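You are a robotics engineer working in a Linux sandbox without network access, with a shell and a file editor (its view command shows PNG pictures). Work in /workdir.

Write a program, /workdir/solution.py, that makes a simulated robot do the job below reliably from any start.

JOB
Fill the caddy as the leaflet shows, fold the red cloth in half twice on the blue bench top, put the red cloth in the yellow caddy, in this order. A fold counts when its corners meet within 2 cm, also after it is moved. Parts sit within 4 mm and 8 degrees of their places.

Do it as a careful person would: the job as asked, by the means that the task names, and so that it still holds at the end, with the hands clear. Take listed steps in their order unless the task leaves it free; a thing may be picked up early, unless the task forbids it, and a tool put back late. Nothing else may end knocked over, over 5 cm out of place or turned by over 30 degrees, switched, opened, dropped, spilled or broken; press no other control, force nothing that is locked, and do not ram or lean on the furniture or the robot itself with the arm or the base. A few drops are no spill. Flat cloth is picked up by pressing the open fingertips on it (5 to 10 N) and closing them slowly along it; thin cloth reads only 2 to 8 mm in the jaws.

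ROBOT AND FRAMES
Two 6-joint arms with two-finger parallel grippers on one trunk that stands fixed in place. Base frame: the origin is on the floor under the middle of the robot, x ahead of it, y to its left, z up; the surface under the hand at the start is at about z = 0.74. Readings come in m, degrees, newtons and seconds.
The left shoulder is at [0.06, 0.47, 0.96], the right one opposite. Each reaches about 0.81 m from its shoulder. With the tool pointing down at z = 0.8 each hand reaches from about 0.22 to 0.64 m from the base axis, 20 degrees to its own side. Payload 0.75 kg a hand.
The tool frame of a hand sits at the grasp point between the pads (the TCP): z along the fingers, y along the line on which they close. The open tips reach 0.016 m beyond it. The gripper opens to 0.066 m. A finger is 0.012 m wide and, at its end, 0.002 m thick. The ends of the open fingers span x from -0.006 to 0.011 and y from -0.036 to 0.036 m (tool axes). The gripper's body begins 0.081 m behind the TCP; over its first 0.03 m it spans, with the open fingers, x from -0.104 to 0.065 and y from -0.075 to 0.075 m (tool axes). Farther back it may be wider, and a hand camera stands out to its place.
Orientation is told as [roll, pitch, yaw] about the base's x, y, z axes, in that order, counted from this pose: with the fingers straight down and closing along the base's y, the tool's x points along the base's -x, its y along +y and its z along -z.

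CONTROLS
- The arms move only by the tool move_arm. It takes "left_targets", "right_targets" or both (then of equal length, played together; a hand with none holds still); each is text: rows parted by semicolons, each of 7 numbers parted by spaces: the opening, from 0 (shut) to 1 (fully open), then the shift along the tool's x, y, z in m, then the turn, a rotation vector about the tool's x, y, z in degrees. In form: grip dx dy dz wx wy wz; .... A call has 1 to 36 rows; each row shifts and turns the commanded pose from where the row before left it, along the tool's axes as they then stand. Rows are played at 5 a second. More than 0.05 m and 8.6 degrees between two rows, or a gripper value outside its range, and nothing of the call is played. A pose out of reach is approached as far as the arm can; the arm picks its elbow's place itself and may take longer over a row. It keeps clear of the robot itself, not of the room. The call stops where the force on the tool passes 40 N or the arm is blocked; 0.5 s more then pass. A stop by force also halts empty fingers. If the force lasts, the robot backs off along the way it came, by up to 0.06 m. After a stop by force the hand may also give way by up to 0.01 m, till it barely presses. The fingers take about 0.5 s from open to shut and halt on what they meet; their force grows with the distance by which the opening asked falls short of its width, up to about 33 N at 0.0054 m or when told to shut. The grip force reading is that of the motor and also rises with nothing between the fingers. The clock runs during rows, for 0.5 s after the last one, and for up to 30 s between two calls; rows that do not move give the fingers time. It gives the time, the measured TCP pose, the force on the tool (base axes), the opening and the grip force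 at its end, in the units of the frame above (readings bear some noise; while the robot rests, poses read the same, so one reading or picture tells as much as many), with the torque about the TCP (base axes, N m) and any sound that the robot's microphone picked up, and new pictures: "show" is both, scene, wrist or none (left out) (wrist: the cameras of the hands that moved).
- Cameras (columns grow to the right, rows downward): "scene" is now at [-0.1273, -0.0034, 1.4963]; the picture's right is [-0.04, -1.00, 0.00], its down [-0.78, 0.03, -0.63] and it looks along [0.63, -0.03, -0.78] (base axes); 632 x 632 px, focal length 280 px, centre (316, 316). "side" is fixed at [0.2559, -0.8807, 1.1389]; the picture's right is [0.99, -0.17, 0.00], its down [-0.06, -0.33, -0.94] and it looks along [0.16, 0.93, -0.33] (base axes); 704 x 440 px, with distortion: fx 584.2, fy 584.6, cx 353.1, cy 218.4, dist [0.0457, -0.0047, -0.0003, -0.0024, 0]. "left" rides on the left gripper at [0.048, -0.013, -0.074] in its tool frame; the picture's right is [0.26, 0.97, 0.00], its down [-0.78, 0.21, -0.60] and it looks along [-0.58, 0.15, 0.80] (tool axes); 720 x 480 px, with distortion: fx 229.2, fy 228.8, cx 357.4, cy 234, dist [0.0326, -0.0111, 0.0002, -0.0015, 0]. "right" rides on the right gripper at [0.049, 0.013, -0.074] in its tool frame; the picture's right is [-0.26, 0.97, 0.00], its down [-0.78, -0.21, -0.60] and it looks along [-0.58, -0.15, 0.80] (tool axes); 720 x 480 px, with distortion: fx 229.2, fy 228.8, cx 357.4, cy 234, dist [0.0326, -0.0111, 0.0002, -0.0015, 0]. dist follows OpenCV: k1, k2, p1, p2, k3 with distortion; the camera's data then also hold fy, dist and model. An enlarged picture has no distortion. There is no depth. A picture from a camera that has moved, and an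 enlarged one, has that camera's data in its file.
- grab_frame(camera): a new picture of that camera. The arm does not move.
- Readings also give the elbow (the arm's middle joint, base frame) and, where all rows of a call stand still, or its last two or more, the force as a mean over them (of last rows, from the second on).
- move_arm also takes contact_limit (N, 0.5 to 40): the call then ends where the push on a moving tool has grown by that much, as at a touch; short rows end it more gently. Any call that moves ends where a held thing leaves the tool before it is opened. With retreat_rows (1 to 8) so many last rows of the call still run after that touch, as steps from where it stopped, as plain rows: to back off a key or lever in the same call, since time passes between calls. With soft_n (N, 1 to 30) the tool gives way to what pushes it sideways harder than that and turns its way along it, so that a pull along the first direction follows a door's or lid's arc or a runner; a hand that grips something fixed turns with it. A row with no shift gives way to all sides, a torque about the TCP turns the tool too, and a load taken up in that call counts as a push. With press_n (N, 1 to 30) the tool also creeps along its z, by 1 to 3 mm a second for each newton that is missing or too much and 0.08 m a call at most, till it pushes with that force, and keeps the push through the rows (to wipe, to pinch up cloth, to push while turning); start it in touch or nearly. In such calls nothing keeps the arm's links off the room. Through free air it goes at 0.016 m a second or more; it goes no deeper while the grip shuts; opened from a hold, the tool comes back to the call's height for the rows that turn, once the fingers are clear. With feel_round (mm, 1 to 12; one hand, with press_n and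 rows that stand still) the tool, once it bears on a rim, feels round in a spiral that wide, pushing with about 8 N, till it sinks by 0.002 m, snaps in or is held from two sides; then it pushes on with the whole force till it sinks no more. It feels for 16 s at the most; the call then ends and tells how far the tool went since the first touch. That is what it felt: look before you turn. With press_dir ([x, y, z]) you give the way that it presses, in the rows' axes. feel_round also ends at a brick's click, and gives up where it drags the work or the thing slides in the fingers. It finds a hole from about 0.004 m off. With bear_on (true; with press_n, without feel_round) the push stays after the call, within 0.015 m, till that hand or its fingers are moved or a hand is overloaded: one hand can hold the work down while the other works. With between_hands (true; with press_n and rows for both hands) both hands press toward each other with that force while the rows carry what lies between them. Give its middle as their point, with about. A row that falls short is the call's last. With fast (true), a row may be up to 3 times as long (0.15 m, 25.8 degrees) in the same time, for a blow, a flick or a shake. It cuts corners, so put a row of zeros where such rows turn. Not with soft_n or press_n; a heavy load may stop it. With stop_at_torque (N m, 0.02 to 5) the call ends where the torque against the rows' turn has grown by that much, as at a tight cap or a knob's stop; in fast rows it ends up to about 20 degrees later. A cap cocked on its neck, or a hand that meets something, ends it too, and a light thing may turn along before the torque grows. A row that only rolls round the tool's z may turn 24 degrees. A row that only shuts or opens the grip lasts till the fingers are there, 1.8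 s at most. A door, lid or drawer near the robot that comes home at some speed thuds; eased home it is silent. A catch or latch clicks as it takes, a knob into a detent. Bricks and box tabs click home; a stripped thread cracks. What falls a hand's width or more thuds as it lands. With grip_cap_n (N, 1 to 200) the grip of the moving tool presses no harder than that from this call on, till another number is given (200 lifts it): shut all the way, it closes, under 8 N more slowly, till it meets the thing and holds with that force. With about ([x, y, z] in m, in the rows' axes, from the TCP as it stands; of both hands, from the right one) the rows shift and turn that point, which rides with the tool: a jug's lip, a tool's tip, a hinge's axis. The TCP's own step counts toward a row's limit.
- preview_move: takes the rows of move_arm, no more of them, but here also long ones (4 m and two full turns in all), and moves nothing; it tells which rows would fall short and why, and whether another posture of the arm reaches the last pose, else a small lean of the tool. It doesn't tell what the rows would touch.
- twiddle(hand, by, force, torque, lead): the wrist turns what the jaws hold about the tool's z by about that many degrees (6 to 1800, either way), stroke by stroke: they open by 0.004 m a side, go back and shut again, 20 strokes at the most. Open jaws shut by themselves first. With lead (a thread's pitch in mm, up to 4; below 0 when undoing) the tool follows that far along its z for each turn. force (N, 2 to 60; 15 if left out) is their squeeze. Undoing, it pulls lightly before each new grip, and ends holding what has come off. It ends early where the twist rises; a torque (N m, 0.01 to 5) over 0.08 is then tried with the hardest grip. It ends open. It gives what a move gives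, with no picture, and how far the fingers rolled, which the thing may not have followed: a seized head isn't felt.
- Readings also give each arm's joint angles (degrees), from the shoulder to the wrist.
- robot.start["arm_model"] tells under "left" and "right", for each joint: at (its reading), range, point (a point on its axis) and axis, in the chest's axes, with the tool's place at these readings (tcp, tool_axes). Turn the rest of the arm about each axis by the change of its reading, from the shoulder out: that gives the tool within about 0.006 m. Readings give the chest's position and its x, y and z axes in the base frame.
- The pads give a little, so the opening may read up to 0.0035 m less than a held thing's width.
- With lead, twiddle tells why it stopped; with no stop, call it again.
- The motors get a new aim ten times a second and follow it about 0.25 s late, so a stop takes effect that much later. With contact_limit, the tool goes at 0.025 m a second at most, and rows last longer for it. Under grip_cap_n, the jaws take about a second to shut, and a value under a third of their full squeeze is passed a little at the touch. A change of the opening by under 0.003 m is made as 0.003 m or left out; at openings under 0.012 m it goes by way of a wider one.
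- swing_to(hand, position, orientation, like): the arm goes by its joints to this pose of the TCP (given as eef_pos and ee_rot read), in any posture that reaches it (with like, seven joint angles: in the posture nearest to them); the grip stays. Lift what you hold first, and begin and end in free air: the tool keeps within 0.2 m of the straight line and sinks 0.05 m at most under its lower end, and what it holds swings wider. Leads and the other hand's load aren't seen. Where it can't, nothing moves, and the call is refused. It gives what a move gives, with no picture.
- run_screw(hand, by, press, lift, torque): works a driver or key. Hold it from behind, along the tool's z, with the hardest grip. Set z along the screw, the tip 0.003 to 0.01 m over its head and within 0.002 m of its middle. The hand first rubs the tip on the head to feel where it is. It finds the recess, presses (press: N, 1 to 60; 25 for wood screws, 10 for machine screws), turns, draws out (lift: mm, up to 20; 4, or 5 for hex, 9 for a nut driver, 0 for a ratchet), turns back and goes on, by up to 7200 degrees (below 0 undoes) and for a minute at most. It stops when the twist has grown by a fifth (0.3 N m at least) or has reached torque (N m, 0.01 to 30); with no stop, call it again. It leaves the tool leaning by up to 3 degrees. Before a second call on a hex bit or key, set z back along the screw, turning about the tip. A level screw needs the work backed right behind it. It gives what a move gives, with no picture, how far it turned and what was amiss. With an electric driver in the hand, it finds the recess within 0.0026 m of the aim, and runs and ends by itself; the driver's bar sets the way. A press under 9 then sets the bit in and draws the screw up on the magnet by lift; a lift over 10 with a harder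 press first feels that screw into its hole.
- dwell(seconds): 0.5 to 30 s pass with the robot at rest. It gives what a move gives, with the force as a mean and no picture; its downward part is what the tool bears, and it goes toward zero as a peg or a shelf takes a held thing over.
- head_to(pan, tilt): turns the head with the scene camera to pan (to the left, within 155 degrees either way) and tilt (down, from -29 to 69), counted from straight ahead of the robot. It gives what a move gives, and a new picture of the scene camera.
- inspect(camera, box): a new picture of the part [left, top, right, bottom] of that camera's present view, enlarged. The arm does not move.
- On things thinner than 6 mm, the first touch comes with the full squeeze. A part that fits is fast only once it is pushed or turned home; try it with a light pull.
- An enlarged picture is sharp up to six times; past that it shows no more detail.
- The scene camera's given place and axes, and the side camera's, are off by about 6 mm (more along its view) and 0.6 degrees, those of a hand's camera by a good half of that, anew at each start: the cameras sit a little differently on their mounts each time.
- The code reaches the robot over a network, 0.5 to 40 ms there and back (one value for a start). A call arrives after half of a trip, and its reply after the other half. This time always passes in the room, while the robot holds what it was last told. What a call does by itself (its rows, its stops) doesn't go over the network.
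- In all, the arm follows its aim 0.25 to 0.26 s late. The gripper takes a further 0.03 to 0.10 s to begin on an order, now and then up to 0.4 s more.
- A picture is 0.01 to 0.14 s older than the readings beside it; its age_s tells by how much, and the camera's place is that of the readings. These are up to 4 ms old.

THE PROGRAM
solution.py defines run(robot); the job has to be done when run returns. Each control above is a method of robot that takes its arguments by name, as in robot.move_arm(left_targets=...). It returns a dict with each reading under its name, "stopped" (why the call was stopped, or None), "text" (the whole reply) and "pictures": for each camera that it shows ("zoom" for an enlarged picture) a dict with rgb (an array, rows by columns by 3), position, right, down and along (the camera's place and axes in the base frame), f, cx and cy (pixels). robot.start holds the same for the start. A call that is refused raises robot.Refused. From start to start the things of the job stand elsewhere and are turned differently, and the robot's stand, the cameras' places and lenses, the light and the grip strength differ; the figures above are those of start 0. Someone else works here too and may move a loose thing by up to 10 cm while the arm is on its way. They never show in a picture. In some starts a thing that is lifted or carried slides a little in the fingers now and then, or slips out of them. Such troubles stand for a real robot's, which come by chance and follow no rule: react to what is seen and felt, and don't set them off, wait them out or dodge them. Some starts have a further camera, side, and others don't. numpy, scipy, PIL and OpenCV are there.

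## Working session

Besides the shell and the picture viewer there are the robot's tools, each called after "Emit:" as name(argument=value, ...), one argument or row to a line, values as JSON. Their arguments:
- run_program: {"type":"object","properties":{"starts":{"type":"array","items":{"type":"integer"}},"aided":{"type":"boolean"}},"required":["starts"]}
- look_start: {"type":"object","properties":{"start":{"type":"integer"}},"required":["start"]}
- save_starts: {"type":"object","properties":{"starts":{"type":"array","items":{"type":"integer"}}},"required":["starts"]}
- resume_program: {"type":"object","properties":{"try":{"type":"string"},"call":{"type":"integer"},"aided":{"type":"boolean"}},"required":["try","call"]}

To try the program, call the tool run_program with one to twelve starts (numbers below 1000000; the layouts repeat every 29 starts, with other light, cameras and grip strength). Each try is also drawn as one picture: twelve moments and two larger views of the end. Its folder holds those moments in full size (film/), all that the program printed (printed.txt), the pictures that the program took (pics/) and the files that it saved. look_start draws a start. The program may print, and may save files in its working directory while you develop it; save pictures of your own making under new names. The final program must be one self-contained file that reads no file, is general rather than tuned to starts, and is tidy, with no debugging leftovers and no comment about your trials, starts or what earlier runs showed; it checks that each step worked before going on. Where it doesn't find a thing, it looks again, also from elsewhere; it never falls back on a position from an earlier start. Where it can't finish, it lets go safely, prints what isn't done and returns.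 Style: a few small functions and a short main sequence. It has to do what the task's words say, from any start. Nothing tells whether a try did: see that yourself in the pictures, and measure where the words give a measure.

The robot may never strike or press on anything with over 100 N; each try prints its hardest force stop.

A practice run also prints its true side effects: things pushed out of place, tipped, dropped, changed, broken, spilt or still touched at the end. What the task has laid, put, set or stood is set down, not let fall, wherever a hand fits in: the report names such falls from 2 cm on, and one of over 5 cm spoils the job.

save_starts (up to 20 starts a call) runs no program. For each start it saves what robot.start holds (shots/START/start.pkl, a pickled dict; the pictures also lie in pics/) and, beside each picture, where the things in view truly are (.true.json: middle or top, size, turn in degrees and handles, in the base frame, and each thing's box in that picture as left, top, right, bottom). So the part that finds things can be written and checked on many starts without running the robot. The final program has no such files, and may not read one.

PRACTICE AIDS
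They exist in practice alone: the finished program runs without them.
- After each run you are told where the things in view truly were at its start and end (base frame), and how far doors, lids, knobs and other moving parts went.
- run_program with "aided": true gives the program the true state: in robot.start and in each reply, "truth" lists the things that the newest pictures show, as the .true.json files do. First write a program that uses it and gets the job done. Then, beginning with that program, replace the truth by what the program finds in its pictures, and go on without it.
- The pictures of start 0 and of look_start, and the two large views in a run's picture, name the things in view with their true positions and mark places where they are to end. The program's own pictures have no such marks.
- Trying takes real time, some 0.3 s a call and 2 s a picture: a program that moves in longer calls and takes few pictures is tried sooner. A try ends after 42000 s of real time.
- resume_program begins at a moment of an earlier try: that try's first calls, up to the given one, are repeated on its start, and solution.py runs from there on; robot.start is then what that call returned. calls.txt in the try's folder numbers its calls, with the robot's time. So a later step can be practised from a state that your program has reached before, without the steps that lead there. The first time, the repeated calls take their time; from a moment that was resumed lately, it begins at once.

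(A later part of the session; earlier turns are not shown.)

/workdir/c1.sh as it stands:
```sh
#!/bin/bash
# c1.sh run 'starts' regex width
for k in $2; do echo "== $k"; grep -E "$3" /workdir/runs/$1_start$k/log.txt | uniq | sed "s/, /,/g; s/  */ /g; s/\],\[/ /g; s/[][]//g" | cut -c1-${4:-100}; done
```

Emit:
run_program(
  starts=[6,12,21,16,19,22,23,28,14,15],
  aided=true,
)

```text
start 6: the program ran to its end; ended at 183 s after 151 calls; force stops 0; side effects: none; picture: runs/083_start6/film.png
truly, at the start (base frame, m): red capped bottle middle [0.347, -0.332, 0.782], turned 48.0 degrees; green capped bottle middle [0.399, -0.254, 0.782], turned -22.0 degrees; blue capped bottle middle [0.354, -0.482, 0.782], turned -89.0 degrees; purple capped bottle middle [0.318, -0.593, 0.782], turned -29.0 degrees; small spirit bottle middle [0.311, -0.209, 0.785], turned -120.0 degrees; thermometer case middle [0.661, -0.174, 0.807], turned -106.0 degrees; black labelling marker middle [0.674, -0.128, 0.807], turned -106.0 degrees; red cloth middle [0.455, 0.02, 0.741], its own corners [[0.285, 0.205, 0.741], [0.318, -0.176, 0.742], [0.616, -0.159, 0.741], [0.583, 0.221, 0.741]], 100% lying open; blue bench top top [0.61, -0.095, 0.74], turned -90.0 degrees; yellow caddy top [0.574, -0.518, 0.745], turned 119.0 degrees; yellow caddy middle [0.56, -0.494, 0.757], turned 119.0 degrees; pen stand middle [0.667, -0.151, 0.755], turned -106.0 degrees
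truly, at the end (base frame, m): red capped bottle middle [0.347, -0.332, 0.782], turned 48.0 degrees; green capped bottle middle [0.399, -0.254, 0.782], turned -22.0 degrees; blue capped bottle middle [0.354, -0.482, 0.782], turned -89.0 degrees; purple capped bottle middle [0.318, -0.593, 0.782], turned -29.0 degrees; small spirit bottle middle [0.311, -0.209, 0.785], turned -120.0 degrees; thermometer case middle [0.661, -0.174, 0.807], turned -106.0 degrees; black labelling marker middle [0.674, -0.128, 0.807], turned -106.0 degrees; red cloth middle [0.392, 0.444, 0.723], its own corners [[0.324, 0.541, 0.617], [0.313, 0.284, 0.744], [0.319, 0.274, 0.741], [0.336, 0.534, 0.623]], 39% lying open; blue bench top top [0.61, -0.095, 0.74], turned -90.0 degrees; yellow caddy top [0.574, -0.518, 0.745], turned 119.0 degrees

start 12: the program ran to its end; ended at 478 s after 382 calls; force stops 0; side effects: tap cloth on the floor; picture: runs/083_start12/film.png
truly, at the start (base frame, m): red capped bottle middle [0.269, -0.446, 0.782], turned -63.0 degrees; green capped bottle middle [0.274, -0.356, 0.782], turned -107.0 degrees; blue capped bottle middle [0.263, -0.554, 0.782], turned -49.0 degrees; purple capped bottle middle [0.42, -0.227, 0.782], turned 9.0 degrees; small spirit bottle middle [0.35, -0.222, 0.785], turned 122.0 degrees; thermometer case middle [0.643, -0.229, 0.807], turned -94.0 degrees; black labelling marker middle [0.646, -0.181, 0.807], turned -94.0 degrees; red cloth middle [0.415, 0.072, 0.741], its own corners [[0.259, 0.269, 0.741], [0.263, -0.113, 0.742], [0.562, -0.119, 0.741], [0.558, 0.263, 0.741]], 100% lying open; blue bench top top [0.56, -0.095, 0.74], turned -90.0 degrees; yellow caddy top [0.467, -0.477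, 0.745], turned 75.0 degrees; yellow caddy middle [0.474, -0.45, 0.757], turned 75.0 degrees; leaflet middle [0.682, 0.089, 0.873], turned -89.0 degrees; pen stand middle [0.645, -0.205, 0.755], turned -94.0 degrees
truly, at the end (base frame, m): red capped bottle middle [0.269, -0.446, 0.782], turned -63.0 degrees; green capped bottle middle [0.274, -0.356, 0.782], turned -107.0 degrees; blue capped bottle middle [0.263, -0.554, 0.782], turned -49.0 degrees; purple capped bottle middle [0.42, -0.227, 0.782], turned 9.0 degrees; small spirit bottle middle [0.314, -0.251, 0.753], turned 129.0 degrees; thermometer case middle [0.643, -0.229, 0.807], turned -94.0 degrees; black labelling marker middle [0.646, -0.181, 0.807], turned -94.0 degrees; red cloth middle [0.449, 0.561, 0.018], its own corners [[0.437, 0.52, 0.001], [0.395, 0.537, 0.036], [0.53, 0.675, 0.02], [0.496, 0.574, 0.003]], 24% lying open; blue bench top top [0.56, -0.095, 0.74], turned -90.0 degrees; yellow caddy top [0.467, -0.477, 0.745], turned 75.0 degrees

start 21: the program ran to its end; ended at 135 s after 111 calls; force stops 1, the hardest at 48 N; side effects: tap cloth is still touched; picture: runs/083_start21/film.png
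truly, at the start (base frame, m): red capped bottle middle [0.276, -0.443, 0.782], turned 178.0 degrees; green capped bottle middle [0.284, -0.244, 0.782], turned 101.0 degrees; blue capped bottle middle [0.326, -0.587, 0.782], turned 141.0 degrees; purple capped bottle middle [0.334, -0.172, 0.782], turned 89.0 degrees; small spirit bottle middle [0.439, -0.173, 0.785], turned -179.0 degrees; thermometer case middle [0.614, -0.236, 0.807], turned -87.0 degrees; black labelling marker middle [0.612, -0.188, 0.807], turned -87.0 degrees; red cloth middle [0.377, 0.079, 0.741], its own corners [[0.209, 0.266, 0.741], [0.237, -0.115, 0.742], [0.536, -0.102, 0.741], [0.508, 0.278, 0.741]], 100% lying open; blue bench top top [0.56, -0.045, 0.74], turned -90.0 degrees; yellow caddy top [0.447, -0.434, 0.745], turned 91.0 degrees; yellow caddy middle [0.447, -0.406, 0.757], turned 91.0 degrees; pen stand middle [0.613, -0.212, 0.755], turned -87.0 degrees
truly, at the end (base frame, m): red capped bottle middle [0.276, -0.443, 0.782], turned 178.0 degrees; green capped bottle middle [0.284, -0.244, 0.782], turned 101.0 degrees; blue capped bottle middle [0.326, -0.587, 0.782], turned 141.0 degrees; purple capped bottle middle [0.342, -0.178, 0.785], turned 92.0 degrees; small spirit bottle middle [0.439, -0.173, 0.785], turned -178.0 degrees; thermometer case middle [0.614, -0.236, 0.807], turned -87.0 degrees; black labelling marker middle [0.612, -0.188, 0.807], turned -87.0 degrees; red cloth middle [0.357, 0.079, 0.741], its own corners [[0.192, 0.264, 0.741], [0.222, -0.113, 0.742], [0.513, -0.102, 0.741], [0.483, 0.279, 0.741]], 100% lying open; blue bench top top [0.56, -0.045, 0.74], turned -90.0 degrees; yellow caddy top [0.447, -0.434, 0.745], turned 91.0 degrees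; pen stand middle [0.613, -0.212, 0.755], turned -87.0 degrees; yellow caddy middle [0.447, -0.406, 0.757], turned 91.0 degrees; leaflet middle [0.719, 0.143, 0.873], turned -103.0 degrees

start 16: the program ran to its end; ended at 186 s after 143 calls; force stops 0; side effects: none; picture: runs/083_start16/film.png
truly, at the start (base frame, m): red capped bottle middle [0.245, -0.377, 0.782], turned -179.0 degrees; green capped bottle middle [0.29, -0.186, 0.782], turned -55.0 degrees; blue capped bottle middle [0.268, -0.467, 0.782], turned 67.0 degrees; purple capped bottle middle [0.285, -0.256, 0.782], turned -70.0 degrees; small spirit bottle middle [0.296, -0.33, 0.785], turned 51.0 degrees; thermometer case middle [0.594, -0.124, 0.807], turned -88.0 degrees; black labelling marker middle [0.593, -0.076, 0.807], turned -88.0 degrees; red cloth middle [0.383, 0.118, 0.741], its own corners [[0.239, 0.324, 0.741], [0.221, -0.058, 0.742], [0.518, -0.081, 0.741], [0.537, 0.3, 0.741]], 100% lying open; blue bench top top [0.56, 0.005, 0.74], turned -90.0 degrees; yellow caddy top [0.521, -0.32, 0.745], turned -121.0 degrees; yellow caddy middle [0.507, -0.344, 0.757], turned -121.0 degrees; pen stand middle [0.593, -0.1, 0.755], turned -88.0 degrees; leaflet middle [0.765, 0.106, 0.873], turned -94.0 degrees
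truly, at the end (base frame, m): red capped bottle middle [0.245, -0.377, 0.782], turned -179.0 degrees; green capped bottle middle [0.29, -0.186, 0.782], turned -55.0 degrees; blue capped bottle middle [0.268, -0.467, 0.782], turned 67.0 degrees; purple capped bottle middle [0.285, -0.256, 0.782], turned -70.0 degrees; small spirit bottle middle [0.296, -0.33, 0.785], turned 51.0 degrees; thermometer case middle [0.594, -0.124, 0.807], turned -88.0 degrees; black labelling marker middle [0.593, -0.076, 0.807], turned -88.0 degrees; red cloth middle [0.38, 0.542, 0.723], its own corners [[0.31, 0.64, 0.619], [0.301, 0.379, 0.743], [0.31, 0.37, 0.741], [0.322, 0.635, 0.625]], 39% lying open; blue bench top top [0.56, 0.005, 0.74], turned -90.0 degrees; yellow caddy top [0.521, -0.32, 0.745], turned -121.0 degrees

start 19: the program ran to its end; ended at 163 s after 132 calls; force stops 0; side effects: none; picture: runs/083_start19/film.png
truly, at the start (base frame, m): red capped bottle middle [0.289, -0.35, 0.782], turned 92.0 degrees; green capped bottle middle [0.371, -0.133, 0.782], turned 115.0 degrees; blue capped bottle middle [0.24, -0.276, 0.782], turned -91.0 degrees; purple capped bottle middle [0.265, -0.432, 0.782], turned -9.0 degrees; small spirit bottle middle [0.232, -0.227, 0.785], turned -100.0 degrees; thermometer case middle [0.604, -0.099, 0.807], turned -100.0 degrees; black labelling marker middle [0.612, -0.052, 0.807], turned -100.0 degrees; red cloth middle [0.418, 0.088, 0.741], its own corners [[0.254, 0.279, 0.741], [0.274, -0.103, 0.742], [0.573, -0.097, 0.741], [0.553, 0.285, 0.741]], 100% lying open; blue bench top top [0.56, 0.005, 0.74], turned -90.0 degrees; yellow caddy top [0.509, -0.32, 0.745], turned -172.0 degrees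; yellow caddy middle [0.481, -0.324, 0.757], turned -172.0 degrees; pen stand middle [0.608, -0.076, 0.755], turned -100.0 degrees; leaflet middle [0.769, 0.062, 0.873], turned -94.0 degrees
truly, at the end (base frame, m): red capped bottle middle [0.289, -0.35, 0.782], turned 92.0 degrees; green capped bottle middle [0.366, -0.148, 0.782], turned 122.0 degrees; blue capped bottle middle [0.24, -0.276, 0.782], turned -91.0 degrees; purple capped bottle middle [0.265, -0.432, 0.782], turned -9.0 degrees; small spirit bottle middle [0.232, -0.227, 0.785], turned -100.0 degrees; thermometer case middle [0.604, -0.099, 0.807], turned -100.0 degrees; black labelling marker middle [0.612, -0.052, 0.807], turned -100.0 degrees; red cloth middle [0.38, 0.539, 0.725], its own corners [[0.31, 0.642, 0.624], [0.307, 0.373, 0.744], [0.313, 0.365, 0.741], [0.324, 0.638, 0.63]], 41% lying open; blue bench top top [0.56, 0.005, 0.74], turned -90.0 degrees; yellow caddy top [0.509, -0.32, 0.745], turned -172.0 degrees

start 22: the program ran to its end; ended at 169 s after 136 calls; force stops 0; side effects: none; picture: runs/083_start22/film.png
truly, at the start (base frame, m): red capped bottle middle [0.297, -0.306, 0.782], turned -107.0 degrees; green capped bottle middle [0.274, -0.135, 0.782], turned -90.0 degrees; blue capped bottle middle [0.319, -0.209, 0.782], turned -173.0 degrees; purple capped bottle middle [0.34, -0.522, 0.782], turned 178.0 degrees; small spirit bottle middle [0.29, -0.4, 0.785], turned 161.0 degrees; thermometer case middle [0.663, -0.127, 0.807], turned -81.0 degrees; black labelling marker middle [0.655, -0.08, 0.807], turned -81.0 degrees; red cloth middle [0.388, 0.114, 0.741], its own corners [[0.209, 0.29, 0.741], [0.261, -0.089,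 0.742], [0.558, -0.057, 0.741], [0.506, 0.321, 0.741]], 100% lying open; blue bench top top [0.56, 0.005, 0.74], turned -90.0 degrees; yellow caddy top [0.554, -0.321, 0.745], turned 172.0 degrees; yellow caddy middle [0.526, -0.317, 0.757], turned 172.0 degrees; pen stand middle [0.659, -0.104, 0.755], turned -81.0 degrees; leaflet middle [0.727, 0.201, 0.873], turned -99.0 degrees
truly, at the end (base frame, m): red capped bottle middle [0.297, -0.306, 0.782], turned -107.0 degrees; green capped bottle middle [0.274, -0.135, 0.782], turned -90.0 degrees; blue capped bottle middle [0.319, -0.209, 0.782], turned -173.0 degrees; purple capped bottle middle [0.34, -0.522, 0.782], turned 178.0 degrees; small spirit bottle middle [0.29, -0.4, 0.785], turned 161.0 degrees; thermometer case middle [0.663, -0.127, 0.807], turned -81.0 degrees; black labelling marker middle [0.655, -0.08, 0.807], turned -81.0 degrees; red cloth middle [0.375, 0.545, 0.722], its own corners [[0.301, 0.635, 0.619], [0.307, 0.381, 0.744], [0.309, 0.373, 0.741], [0.311, 0.633, 0.623]], 39% lying open; blue bench top top [0.56, 0.005, 0.74], turned -90.0 degrees; yellow caddy top [0.554, -0.321, 0.745], turned 172.0 degrees

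start 23: the program ran to its end; ended at 183 s after 146 calls; force stops 0; side effects: none; picture: runs/083_start23/film.png
truly, at the start (base frame, m): red capped bottle middle [0.268, -0.536, 0.782], turned 158.0 degrees; green capped bottle middle [0.476, -0.12, 0.782], turned 154.0 degrees; blue capped bottle middle [0.276, -0.342, 0.782], turned -62.0 degrees; purple capped bottle middle [0.237, -0.421, 0.782], turned -87.0 degrees; small spirit bottle middle [0.385, -0.136, 0.785], turned 146.0 degrees; thermometer case middle [0.615, -0.082, 0.807], turned -71.0 degrees; black labelling marker middle [0.599, -0.037, 0.807], turned -71.0 degrees; red cloth middle [0.385, 0.134, 0.741], its own corners [[0.227, 0.329, 0.741], [0.236, -0.053, 0.742], [0.534, -0.055, 0.741], [0.526, 0.327, 0.741]], 100% lying open; blue bench top top [0.56, 0.005, 0.74], turned -90.0 degrees; yellow caddy top [0.453, -0.36, 0.745], turned 12.0 degrees; pen stand middle [0.607, -0.06, 0.755], turned -71.0 degrees; yellow caddy middle [0.48, -0.354, 0.757], turned 12.0 degrees; leaflet middle [0.773, 0.085, 0.873], turned -90.0 degrees
truly, at the end (base frame, m): red capped bottle middle [0.268, -0.536, 0.782], turned 158.0 degrees; green capped bottle middle [0.476, -0.12, 0.782], turned 154.0 degrees; blue capped bottle middle [0.276, -0.342, 0.782], turned -62.0 degrees; purple capped bottle middle [0.237, -0.421, 0.782], turned -87.0 degrees; small spirit bottle middle [0.385, -0.136, 0.785], turned 146.0 degrees; thermometer case middle [0.615, -0.082, 0.807], turned -71.0 degrees; black labelling marker middle [0.599, -0.037, 0.807], turned -71.0 degrees; red cloth middle [0.37, 0.548, 0.722], its own corners [[0.301, 0.643, 0.617], [0.316, 0.383, 0.744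], [0.301, 0.376, 0.741], [0.307, 0.64, 0.619]], 39% lying open; blue bench top top [0.56, 0.005, 0.74], turned -90.0 degrees; yellow caddy top [0.453, -0.36, 0.745], turned 12.0 degrees

start 28: the program ran to its end; ended at 220 s after 173 calls; force stops 0; side effects: none; picture: runs/083_start28/film.png
truly, at the start (base frame, m): red capped bottle middle [0.336, -0.406, 0.782], turned -97.0 degrees; green capped bottle middle [0.446, -0.541, 0.782], turned -136.0 degrees; blue capped bottle middle [0.352, -0.308, 0.782], turned -153.0 degrees; purple capped bottle middle [0.453, -0.121, 0.782], turned -34.0 degrees; small spirit bottle middle [0.337, -0.247, 0.785], turned 89.0 degrees; thermometer case middle [0.589, -0.17, 0.807], turned -99.0 degrees; black labelling marker middle [0.596, -0.122, 0.807], turned -99.0 degrees; red cloth middle [0.419, 0.154, 0.741], its own corners [[0.247, 0.337, 0.741], [0.284, -0.044, 0.742], [0.582, -0.024, 0.741], [0.545, 0.356, 0.741]], 100% lying open; blue bench top top [0.56, 0.005, 0.74], turned -90.0 degrees; yellow caddy top [0.593, -0.339, 0.745], turned -178.0 degrees; pen stand middle [0.593, -0.146, 0.755], turned -99.0 degrees; yellow caddy middle [0.565, -0.34, 0.757], turned -178.0 degrees; leaflet middle [0.758, 0.078, 0.873], turned -88.0 degrees
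truly, at the end (base frame, m): red capped bottle middle [0.336, -0.406, 0.782], turned -97.0 degrees; green capped bottle middle [0.446, -0.541, 0.782], turned -136.0 degrees; blue capped bottle middle [0.352, -0.308, 0.782], turned -153.0 degrees; purple capped bottle middle [0.453, -0.121, 0.782], turned -34.0 degrees; small spirit bottle middle [0.337, -0.247, 0.785], turned 89.0 degrees; thermometer case middle [0.592, -0.175, 0.808], turned -97.0 degrees; black labelling marker middle [0.597, -0.127, 0.808], turned -88.0 degrees; red cloth middle [0.381, 0.546, 0.722], its own corners [[0.307, 0.642, 0.618], [0.312, 0.381, 0.744], [0.317, 0.373, 0.741], [0.318, 0.635, 0.623]], 39% lying open; blue bench top top [0.56, 0.005, 0.74], turned -90.0 degrees; yellow caddy top [0.593, -0.339, 0.745], turned -178.0 degrees

start 14: the program ran to its end; ended at 201 s after 164 calls; force stops 0; side effects: none; picture: runs/083_start14/film.png
truly, at the start (base frame, m): red capped bottle middle [0.285, -0.339, 0.782], turned -99.0 degrees; green capped bottle middle [0.22, -0.378, 0.782], turned 176.0 degrees; blue capped bottle middle [0.285, -0.238, 0.782], turned -159.0 degrees; purple capped bottle middle [0.408, -0.484, 0.782], turned 85.0 degrees; small spirit bottle middle [0.252, -0.16, 0.785], turned 67.0 degrees; thermometer case middle [0.606, -0.09, 0.807], turned -92.0 degrees; black labelling marker middle [0.608, -0.042, 0.807], turned -92.0 degrees; red cloth middle [0.387, 0.146, 0.741], its own corners [[0.242, 0.352, 0.741], [0.225, -0.031, 0.742], [0.523, -0.053, 0.741], [0.54, 0.328, 0.741]], 100% lying open; blue bench top top [0.56, 0.005, 0.74], turned -90.0 degrees; yellow caddy top [0.455, -0.272, 0.745], turned -90.0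 degrees; yellow caddy middle [0.455, -0.3, 0.757], turned -90.0 degrees; pen stand middle [0.607, -0.066, 0.755], turned -92.0 degrees
truly, at the end (base frame, m): red capped bottle middle [0.285, -0.339, 0.782], turned -99.0 degrees; green capped bottle middle [0.22, -0.378, 0.782], turned 176.0 degrees; blue capped bottle middle [0.285, -0.238, 0.782], turned -159.0 degrees; purple capped bottle middle [0.408, -0.484, 0.782], turned 85.0 degrees; small spirit bottle middle [0.252, -0.16, 0.785], turned 67.0 degrees; thermometer case middle [0.606, -0.09, 0.807], turned -92.0 degrees; black labelling marker middle [0.608, -0.042, 0.807], turned -92.0 degrees; red cloth middle [0.378, 0.559, 0.715], its own corners [[0.348, 0.642, 0.583], [0.296, 0.417, 0.744], [0.301, 0.393, 0.741], [0.307, 0.636, 0.603]], 36% lying open; blue bench top top [0.56, 0.005, 0.74], turned -90.0 degrees; yellow caddy top [0.455, -0.272, 0.745], turned -90.0 degrees

start 15: the program ran to its end; ended at 200 s after 165 calls; force stops 0; side effects: none; picture: runs/083_start15/film.png
truly, at the start (base frame, m): red capped bottle middle [0.269, -0.39, 0.782], turned 78.0 degrees; green capped bottle middle [0.504, -0.156, 0.782], turned 27.0 degrees; blue capped bottle middle [0.258, -0.124, 0.782], turned -127.0 degrees; purple capped bottle middle [0.266, -0.27, 0.782], turned -100.0 degrees; small spirit bottle middle [0.333, -0.142, 0.785], turned -177.0 degrees; thermometer case middle [0.601, -0.099, 0.807], turned -97.0 degrees; black labelling marker middle [0.606, -0.051, 0.807], turned -97.0 degrees; red cloth middle [0.405, 0.165, 0.741], its own corners [[0.226, 0.342, 0.741], [0.277, -0.037, 0.742], [0.574, -0.007, 0.741], [0.524, 0.372, 0.741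]], 100% lying open; blue bench top top [0.56, 0.005, 0.74], turned -90.0 degrees; yellow caddy top [0.47, -0.416, 0.745], turned 52.0 degrees; pen stand middle [0.603, -0.075, 0.755], turned -97.0 degrees; yellow caddy middle [0.487, -0.394, 0.757], turned 52.0 degrees; leaflet middle [0.772, 0.074, 0.873], turned -85.0 degrees
truly, at the end (base frame, m): red capped bottle middle [0.269, -0.39, 0.782], turned 78.0 degrees; green capped bottle middle [0.504, -0.156, 0.782], turned 27.0 degrees; blue capped bottle middle [0.258, -0.124, 0.782], turned -127.0 degrees; purple capped bottle middle [0.266, -0.27, 0.782], turned -100.0 degrees; small spirit bottle middle [0.333, -0.142, 0.785], turned -177.0 degrees; thermometer case middle [0.601, -0.099, 0.807], turned -97.0 degrees; black labelling marker middle [0.606, -0.051, 0.807], turned -97.0 degrees; red cloth middle [0.382, 0.544, 0.723], its own corners [[0.31, 0.644, 0.618], [0.31, 0.383, 0.743], [0.316, 0.37, 0.741], [0.317, 0.635, 0.626]], 39% lying open; blue bench top top [0.56, 0.005, 0.74], turned -90.0 degrees; yellow caddy top [0.47, -0.416, 0.745], turned 52.0 degrees
```

```bash
cd /workdir; ./c1.sh 083 "6 12 21 16 19 22 23 28 14 15" '^(Q|edge|<run|STOP)' 100; ./c1.sh 083 "28 14 15" '^(C see|slid)' 140 | head -30
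```

```text
== 6
Q | t6 -1 24,23 =-2 g25 | t6 -1 21,21 =-1 g25
Q | t6 -2 19,20 =-1 g25 | t6 -4 18,20 =-1 g25
edge 0.532  24.8 -186. 0.5
edge 0.533  2.2 -20. 1. 
edge 0.532 -14.8 -34. 3.1
edge 0.532  -2. -35. 0.6
<run_path>.Trouble: the cloth doesn't slide to the bench's edge
== 12
Q | t6 -13 19,28 =-4 g26 | t30 -10 18,22 =-6 g22
STOP 91.1 stopped in row 1 (left hand): the held thing left the tool; the commanded pose is now the 
Q | t6 -20 13,24 =-9 g26 | t30 -11 16,20 =-7 g22
Q | t6 -20 14,25 =-9 g26 | t30 -14 15,23 =-6 g22
STOP 164.8 stopped in row 8 (right hand): the held thing left the tool; the commanded pose is now th
Q | t6 -22 9,24 =-7 g26 | t30 -14 14,22 =-7 g22
STOP 212.2 stopped in row 8 (right hand): the held thing left the tool; the commanded pose is now th
Q | t6 -13 15,20 =-7 g22 | t30 -17 36,19 =-34 g26
STOP 256.0 stopped in row 8 (left hand): the held thing left the tool; the commanded pose is now the
Q | t6 -17 5,19 =-4 g26 | t30 -18 10,21 =-7 g22
Q | t6 -13 17,24 =-6 g26 | t30 -16 11,23 =-4 g22
Q | t6 -8 14,16 =-5 g26 | t30 -19 34,21 =-32 g26
edge 0.532  -2.8 -205. 0.5
edge 0.534  1.2 -0. 0.2
edge 0.531  -53.3 -212. 8.3
edge 0.534 -16.6 -27. 4.9
edge 0.534 -15.1 -35. 5.6
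edge 0.532  -50.7 -1064. 42.5
<run_path>.Trouble: the left hand can't reach  0.35 -0.53 0.89
== 21
STOP 52.8 stopped in row 8 (left hand): the held thing left the tool; the commanded pose is now the 
Q | t6 -4 18,22 =-1 g26 | t30 -1 17,22 =4 g22
STOP 95.0 stopped in row 4 (left hand): the held thing left the tool; the commanded pose is now the 
Q | t6 -10 13,27 =5 g26 | t30 0 18,20 =1 g22
STOP 134.7 stopped in row 1 (right hand): the force on the tool passed its limit at 48 N (the readin
<run_path>.Trouble: stopped in row 1 (right hand): the force on the tool passed its limit at 48 N (t
== 16
Q | t6 6 20,23 =9 g21 | t22 -2 16,21 =2 g24
STOP 103.4 stopped in row 8 (left hand): the held thing left the tool; the commanded pose is now the
Q | t6 5 16,19 =8 g24 | t22 1 16,20 =5 g24
edge 0.62  -11.4 -271. -1.3
edge 0.622  -3.4 -19. -0.5
edge 0.621 -15.1 -35. 1.9
edge 0.621  -0.2 -37. -1.2
<run_path>.Trouble: the cloth doesn't slide to the bench's edge
== 19
Q | t6 -3 20,22 =0 g26 | t6 -8 17,24 =-1 g21
Q | t6 -7 19,26 =0 g26 | t6 -11 13,22 =-2 g26
edge 0.62  1.1 -275. 0.1
edge 0.621  -0.2 -17. -2.5
edge 0.621 -11.8 -34. 1.6
edge 0.622  -3.5 -36. -1.4
<run_path>.Trouble: the cloth doesn't slide to the bench's edge
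== 22
Q | t6 -7 22,27 =-2 g25 | t6 -9 21,21 =-9 g25
STOP 86.3 stopped in row 8 (left hand): the held thing left the tool; the commanded pose is now the 
Q | t6 -15 15,25 =-5 g24 | t6 -9 18,19 =-8 g24
edge 0.632  -8.2 -286. -1.3
edge 0.633  -1.8 -22. -1.8
edge 0.633  -9.1 -34. 0.6
edge 0.632  1.9 -35. 1.5
<run_path>.Trouble: the cloth doesn't slide to the bench's edge
== 23
STOP 57.8 stopped in row 8 (right hand): the held thing left the tool; the commanded pose is now the
Q | t6 -14 17,25 =-5 g26 | t22 -23 6,17 =-11 g0
STOP 101.2 stopped in row 8 (left hand): the held thing left the tool; the commanded pose is now the
Q | t6 -19 14,21 =-11 g26 | t22 -31 35,37 =-30 g26
edge 0.65  -12.1 -308. 0. 
edge 0.652  -8.9 -27. 0.7
edge 0.651  -3.1 -33. -0.2
edge 0.652  -7.2 -37. 0.2
<run_path>.Trouble: the cloth doesn't slide to the bench's edge
== 28
STOP 83.0 stopped in row 8 (left hand): the held thing left the tool; the commanded pose is now the 
Q | t6 11 29,19 =1 g26 | t10 -9 11,28 =8 g20
STOP 136.6 stopped in row 1 (right hand): the held thing left the tool; the commanded pose is now th
Q | t6 3 12,15 =6 g26 | t14 -3 16,17 =-2 g24
edge 0.613  4. -270. -1.6
edge 0.613  2.6 -22. -0.4
edge 0.614  -6.8 -35. 1.9
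edge 0.613  0. -36. 0.5
<run_path>.Trouble: the cloth doesn't slide to the bench's edge
== 14
STOP 77.2 stopped in row 8 (right hand): the held thing left the tool; the commanded pose is now the
Q | t6 5 20,20 =5 g23 | t10 -8 16,21 =-2 g20
STOP 118.5 stopped in row 3 (left hand): the held thing left the tool; the commanded pose is now the
Q | t6 -40 17,24 =-33 g33 | t8 2 19,18 =0 g23
edge 0.619  -8.8 -290. 0.3
edge 0.623  1.8 -29. -6.1
edge 0.623 -10.6 -39. 1.3
edge 0.623  -4.7 -40. 0.9
<run_path>.Trouble: the cloth doesn't slide to the bench's edge
== 15
Q | t6 -16 17,26 =-7 g26 | t6 -19 15,22 =-11 g22
Q | t6 -8 17,19 =-6 g26 | t6 -12 18,20 =-10 g26
edge 0.624  -12.8 -276. 0.2
edge 0.624  -5.9 -26. -1.1
edge 0.624 -12.8 -34. 1.8
edge 0.624  -2.1 -36. 0.8
<run_path>.Trouble: the cloth doesn't slide to the bench's edge
== 28
C see 26.5 248,324,1 rel 34,-381,1 332,-364,0 298,17,0 S 492 pairs 299 299 0.743 1.0 
slid l t 36.3 0.433 0.451 0.756 -0.4 -3.1 -0.8 0.1 -0.2 -0.2 F -7.5,-2.3,10.4 gap 0.066 0.1
C see 41.1 271,477,1 rel 44,-380,1 341,-353,0 293,27,0 S 491 pairs 294 299 0.743 1.0 
slid l t 52.8 0.411 0.03 0.757 1.1 2.3 0.3 0.1 0.1 0.4 F -7.3,12.5,9.7 gap 0.066 0.0
C see 58.9 258,398,1 rel -6,-380,1 289,-395,0 298,-13,0 S 490 pairs 298 295 0.743 1.0 
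C see 114.6 273,412,1 rel -19,-378,1 267,-396,0 280,-20,0 S 478 pairs 281 286 0.753 0.98 
C see 159.8 313,390,3 rel -10,-381,1 -5,-389,-2 6,-12,-2 S 389 pairs 14 10 0.759 0.52 
C see 160.9 313,390,3 rel -10,-381,1 -5,-389,-2 6,-12,-2 S 389 pairs 14 10 0.759 0.52 
slid l t 172.6 0.391 0.586 0.758  5.4 -2.1 -1.4 0.1 -0.4 -0.2 F -5.6,-6.5,11.7 gap 0.0655 0.1
C see 177.9 314,653,-13 rel -5,-377,17 0,-385,14 7,-10,4 S 385 pairs 13 10 0.759 0.52 
slid l t 188.2 0.392 0.587 0.758  3.4 -0.7 -0.7 -0.1 0. -0.6 F -6.2,-6.0,8.5 gap 0.0655 0.0
C see 193.5 313,643,-49 rel -1,-343,53 4,-351,50 8,-6,5 S 355 pairs 11 10 0.759 0.48 
slid l t 201.7 0.39 0.587 0.759  1.2 -0.8 -0.1 -0.4 0.2 0.1 F -6.9,-4.7,7.9 gap 0.0655 0.1
C see 207.0 314,633,-86 rel -3,-299,90 2,-307,87 9,-6,4 S 319 pairs 12 10 0.759 0.44 
slid l t 217.6 0.392 0.586 0.758  4.6 -1.6 -0.7 0.2 -0.2 -0.2 F -6.3,-5.7,12.1 gap 0.0655 0.1
== 14
C see 26.4 250,342,1 rel -15,-383,1 283,-404,0 298,-23,0 S 493 pairs 299 299 0.743 1.0 
slid l t 37.3 0.433 0.454 0.756  2.6 -3.5 -0.5 -0.2 -0.3 -0.3 F -8.3,-3.2,9.3 gap 0.066 0.1
C see 42.1 289,502,1 rel -46,-379,1 250,-422,0 291,-42,0 S 490 pairs 294 299 0.743 1.0 
slid l t 51.2 0.4 0.032 0.757  4.5 4.2 0. 0.4 -0.1 0.1 F -8.7,13.3,9.8 gap 0.066 0.0
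C see 57.0 254,394,1 rel -5,-381,1 290,-396,0 297,-14,0 S 490 pairs 297 295 0.742 1.0 
C see 98.5 274,392,1 rel -26,-378,1 267,-393,0 259,-17,0 S 475 pairs 260 293 0.761 0.96 
C see 146.5 344,390,1 rel -44,-378,3 -40,-401,0 -41,-25,0 S 403 pairs 48 24 0.76 0.54 
C see 147.5 344,390,1 rel -44,-378,3 -40,-401,0 -41,-25,0 S 403 pairs 48 24 0.76 0.54 
slid l t 159.3 0.389 0.59 0.757  1.7 -2.9 -1.9 -0.2 0.3 -0.5 F -7.5,-4.7,12.6 gap 0.066 0.1
C see 164.4 364,664,-32 rel -90,-356,36 -88,-381,33 -44,-13,12 S 393 pairs 47 25 0.76 0.53 
slid l t 172.4 0.39 0.596 0.758 -1.3 -1.3 -1. 0.1 0.4 0.2 F -8.2,-6.7,11.6 gap 0.066 0.0
C see 177.6 348,642,-81 rel -45,-307,85 -40,-331,82 -39,-10,19 S 344 pairs 45 25 0.76 0.46 
slid l t 185.5 0.387 0.594 0.758  0.6 -2.6 -0.5 -0.4 0.3 0.1 F -7.9,-6.0,9.6 gap 0.066 0.1
```

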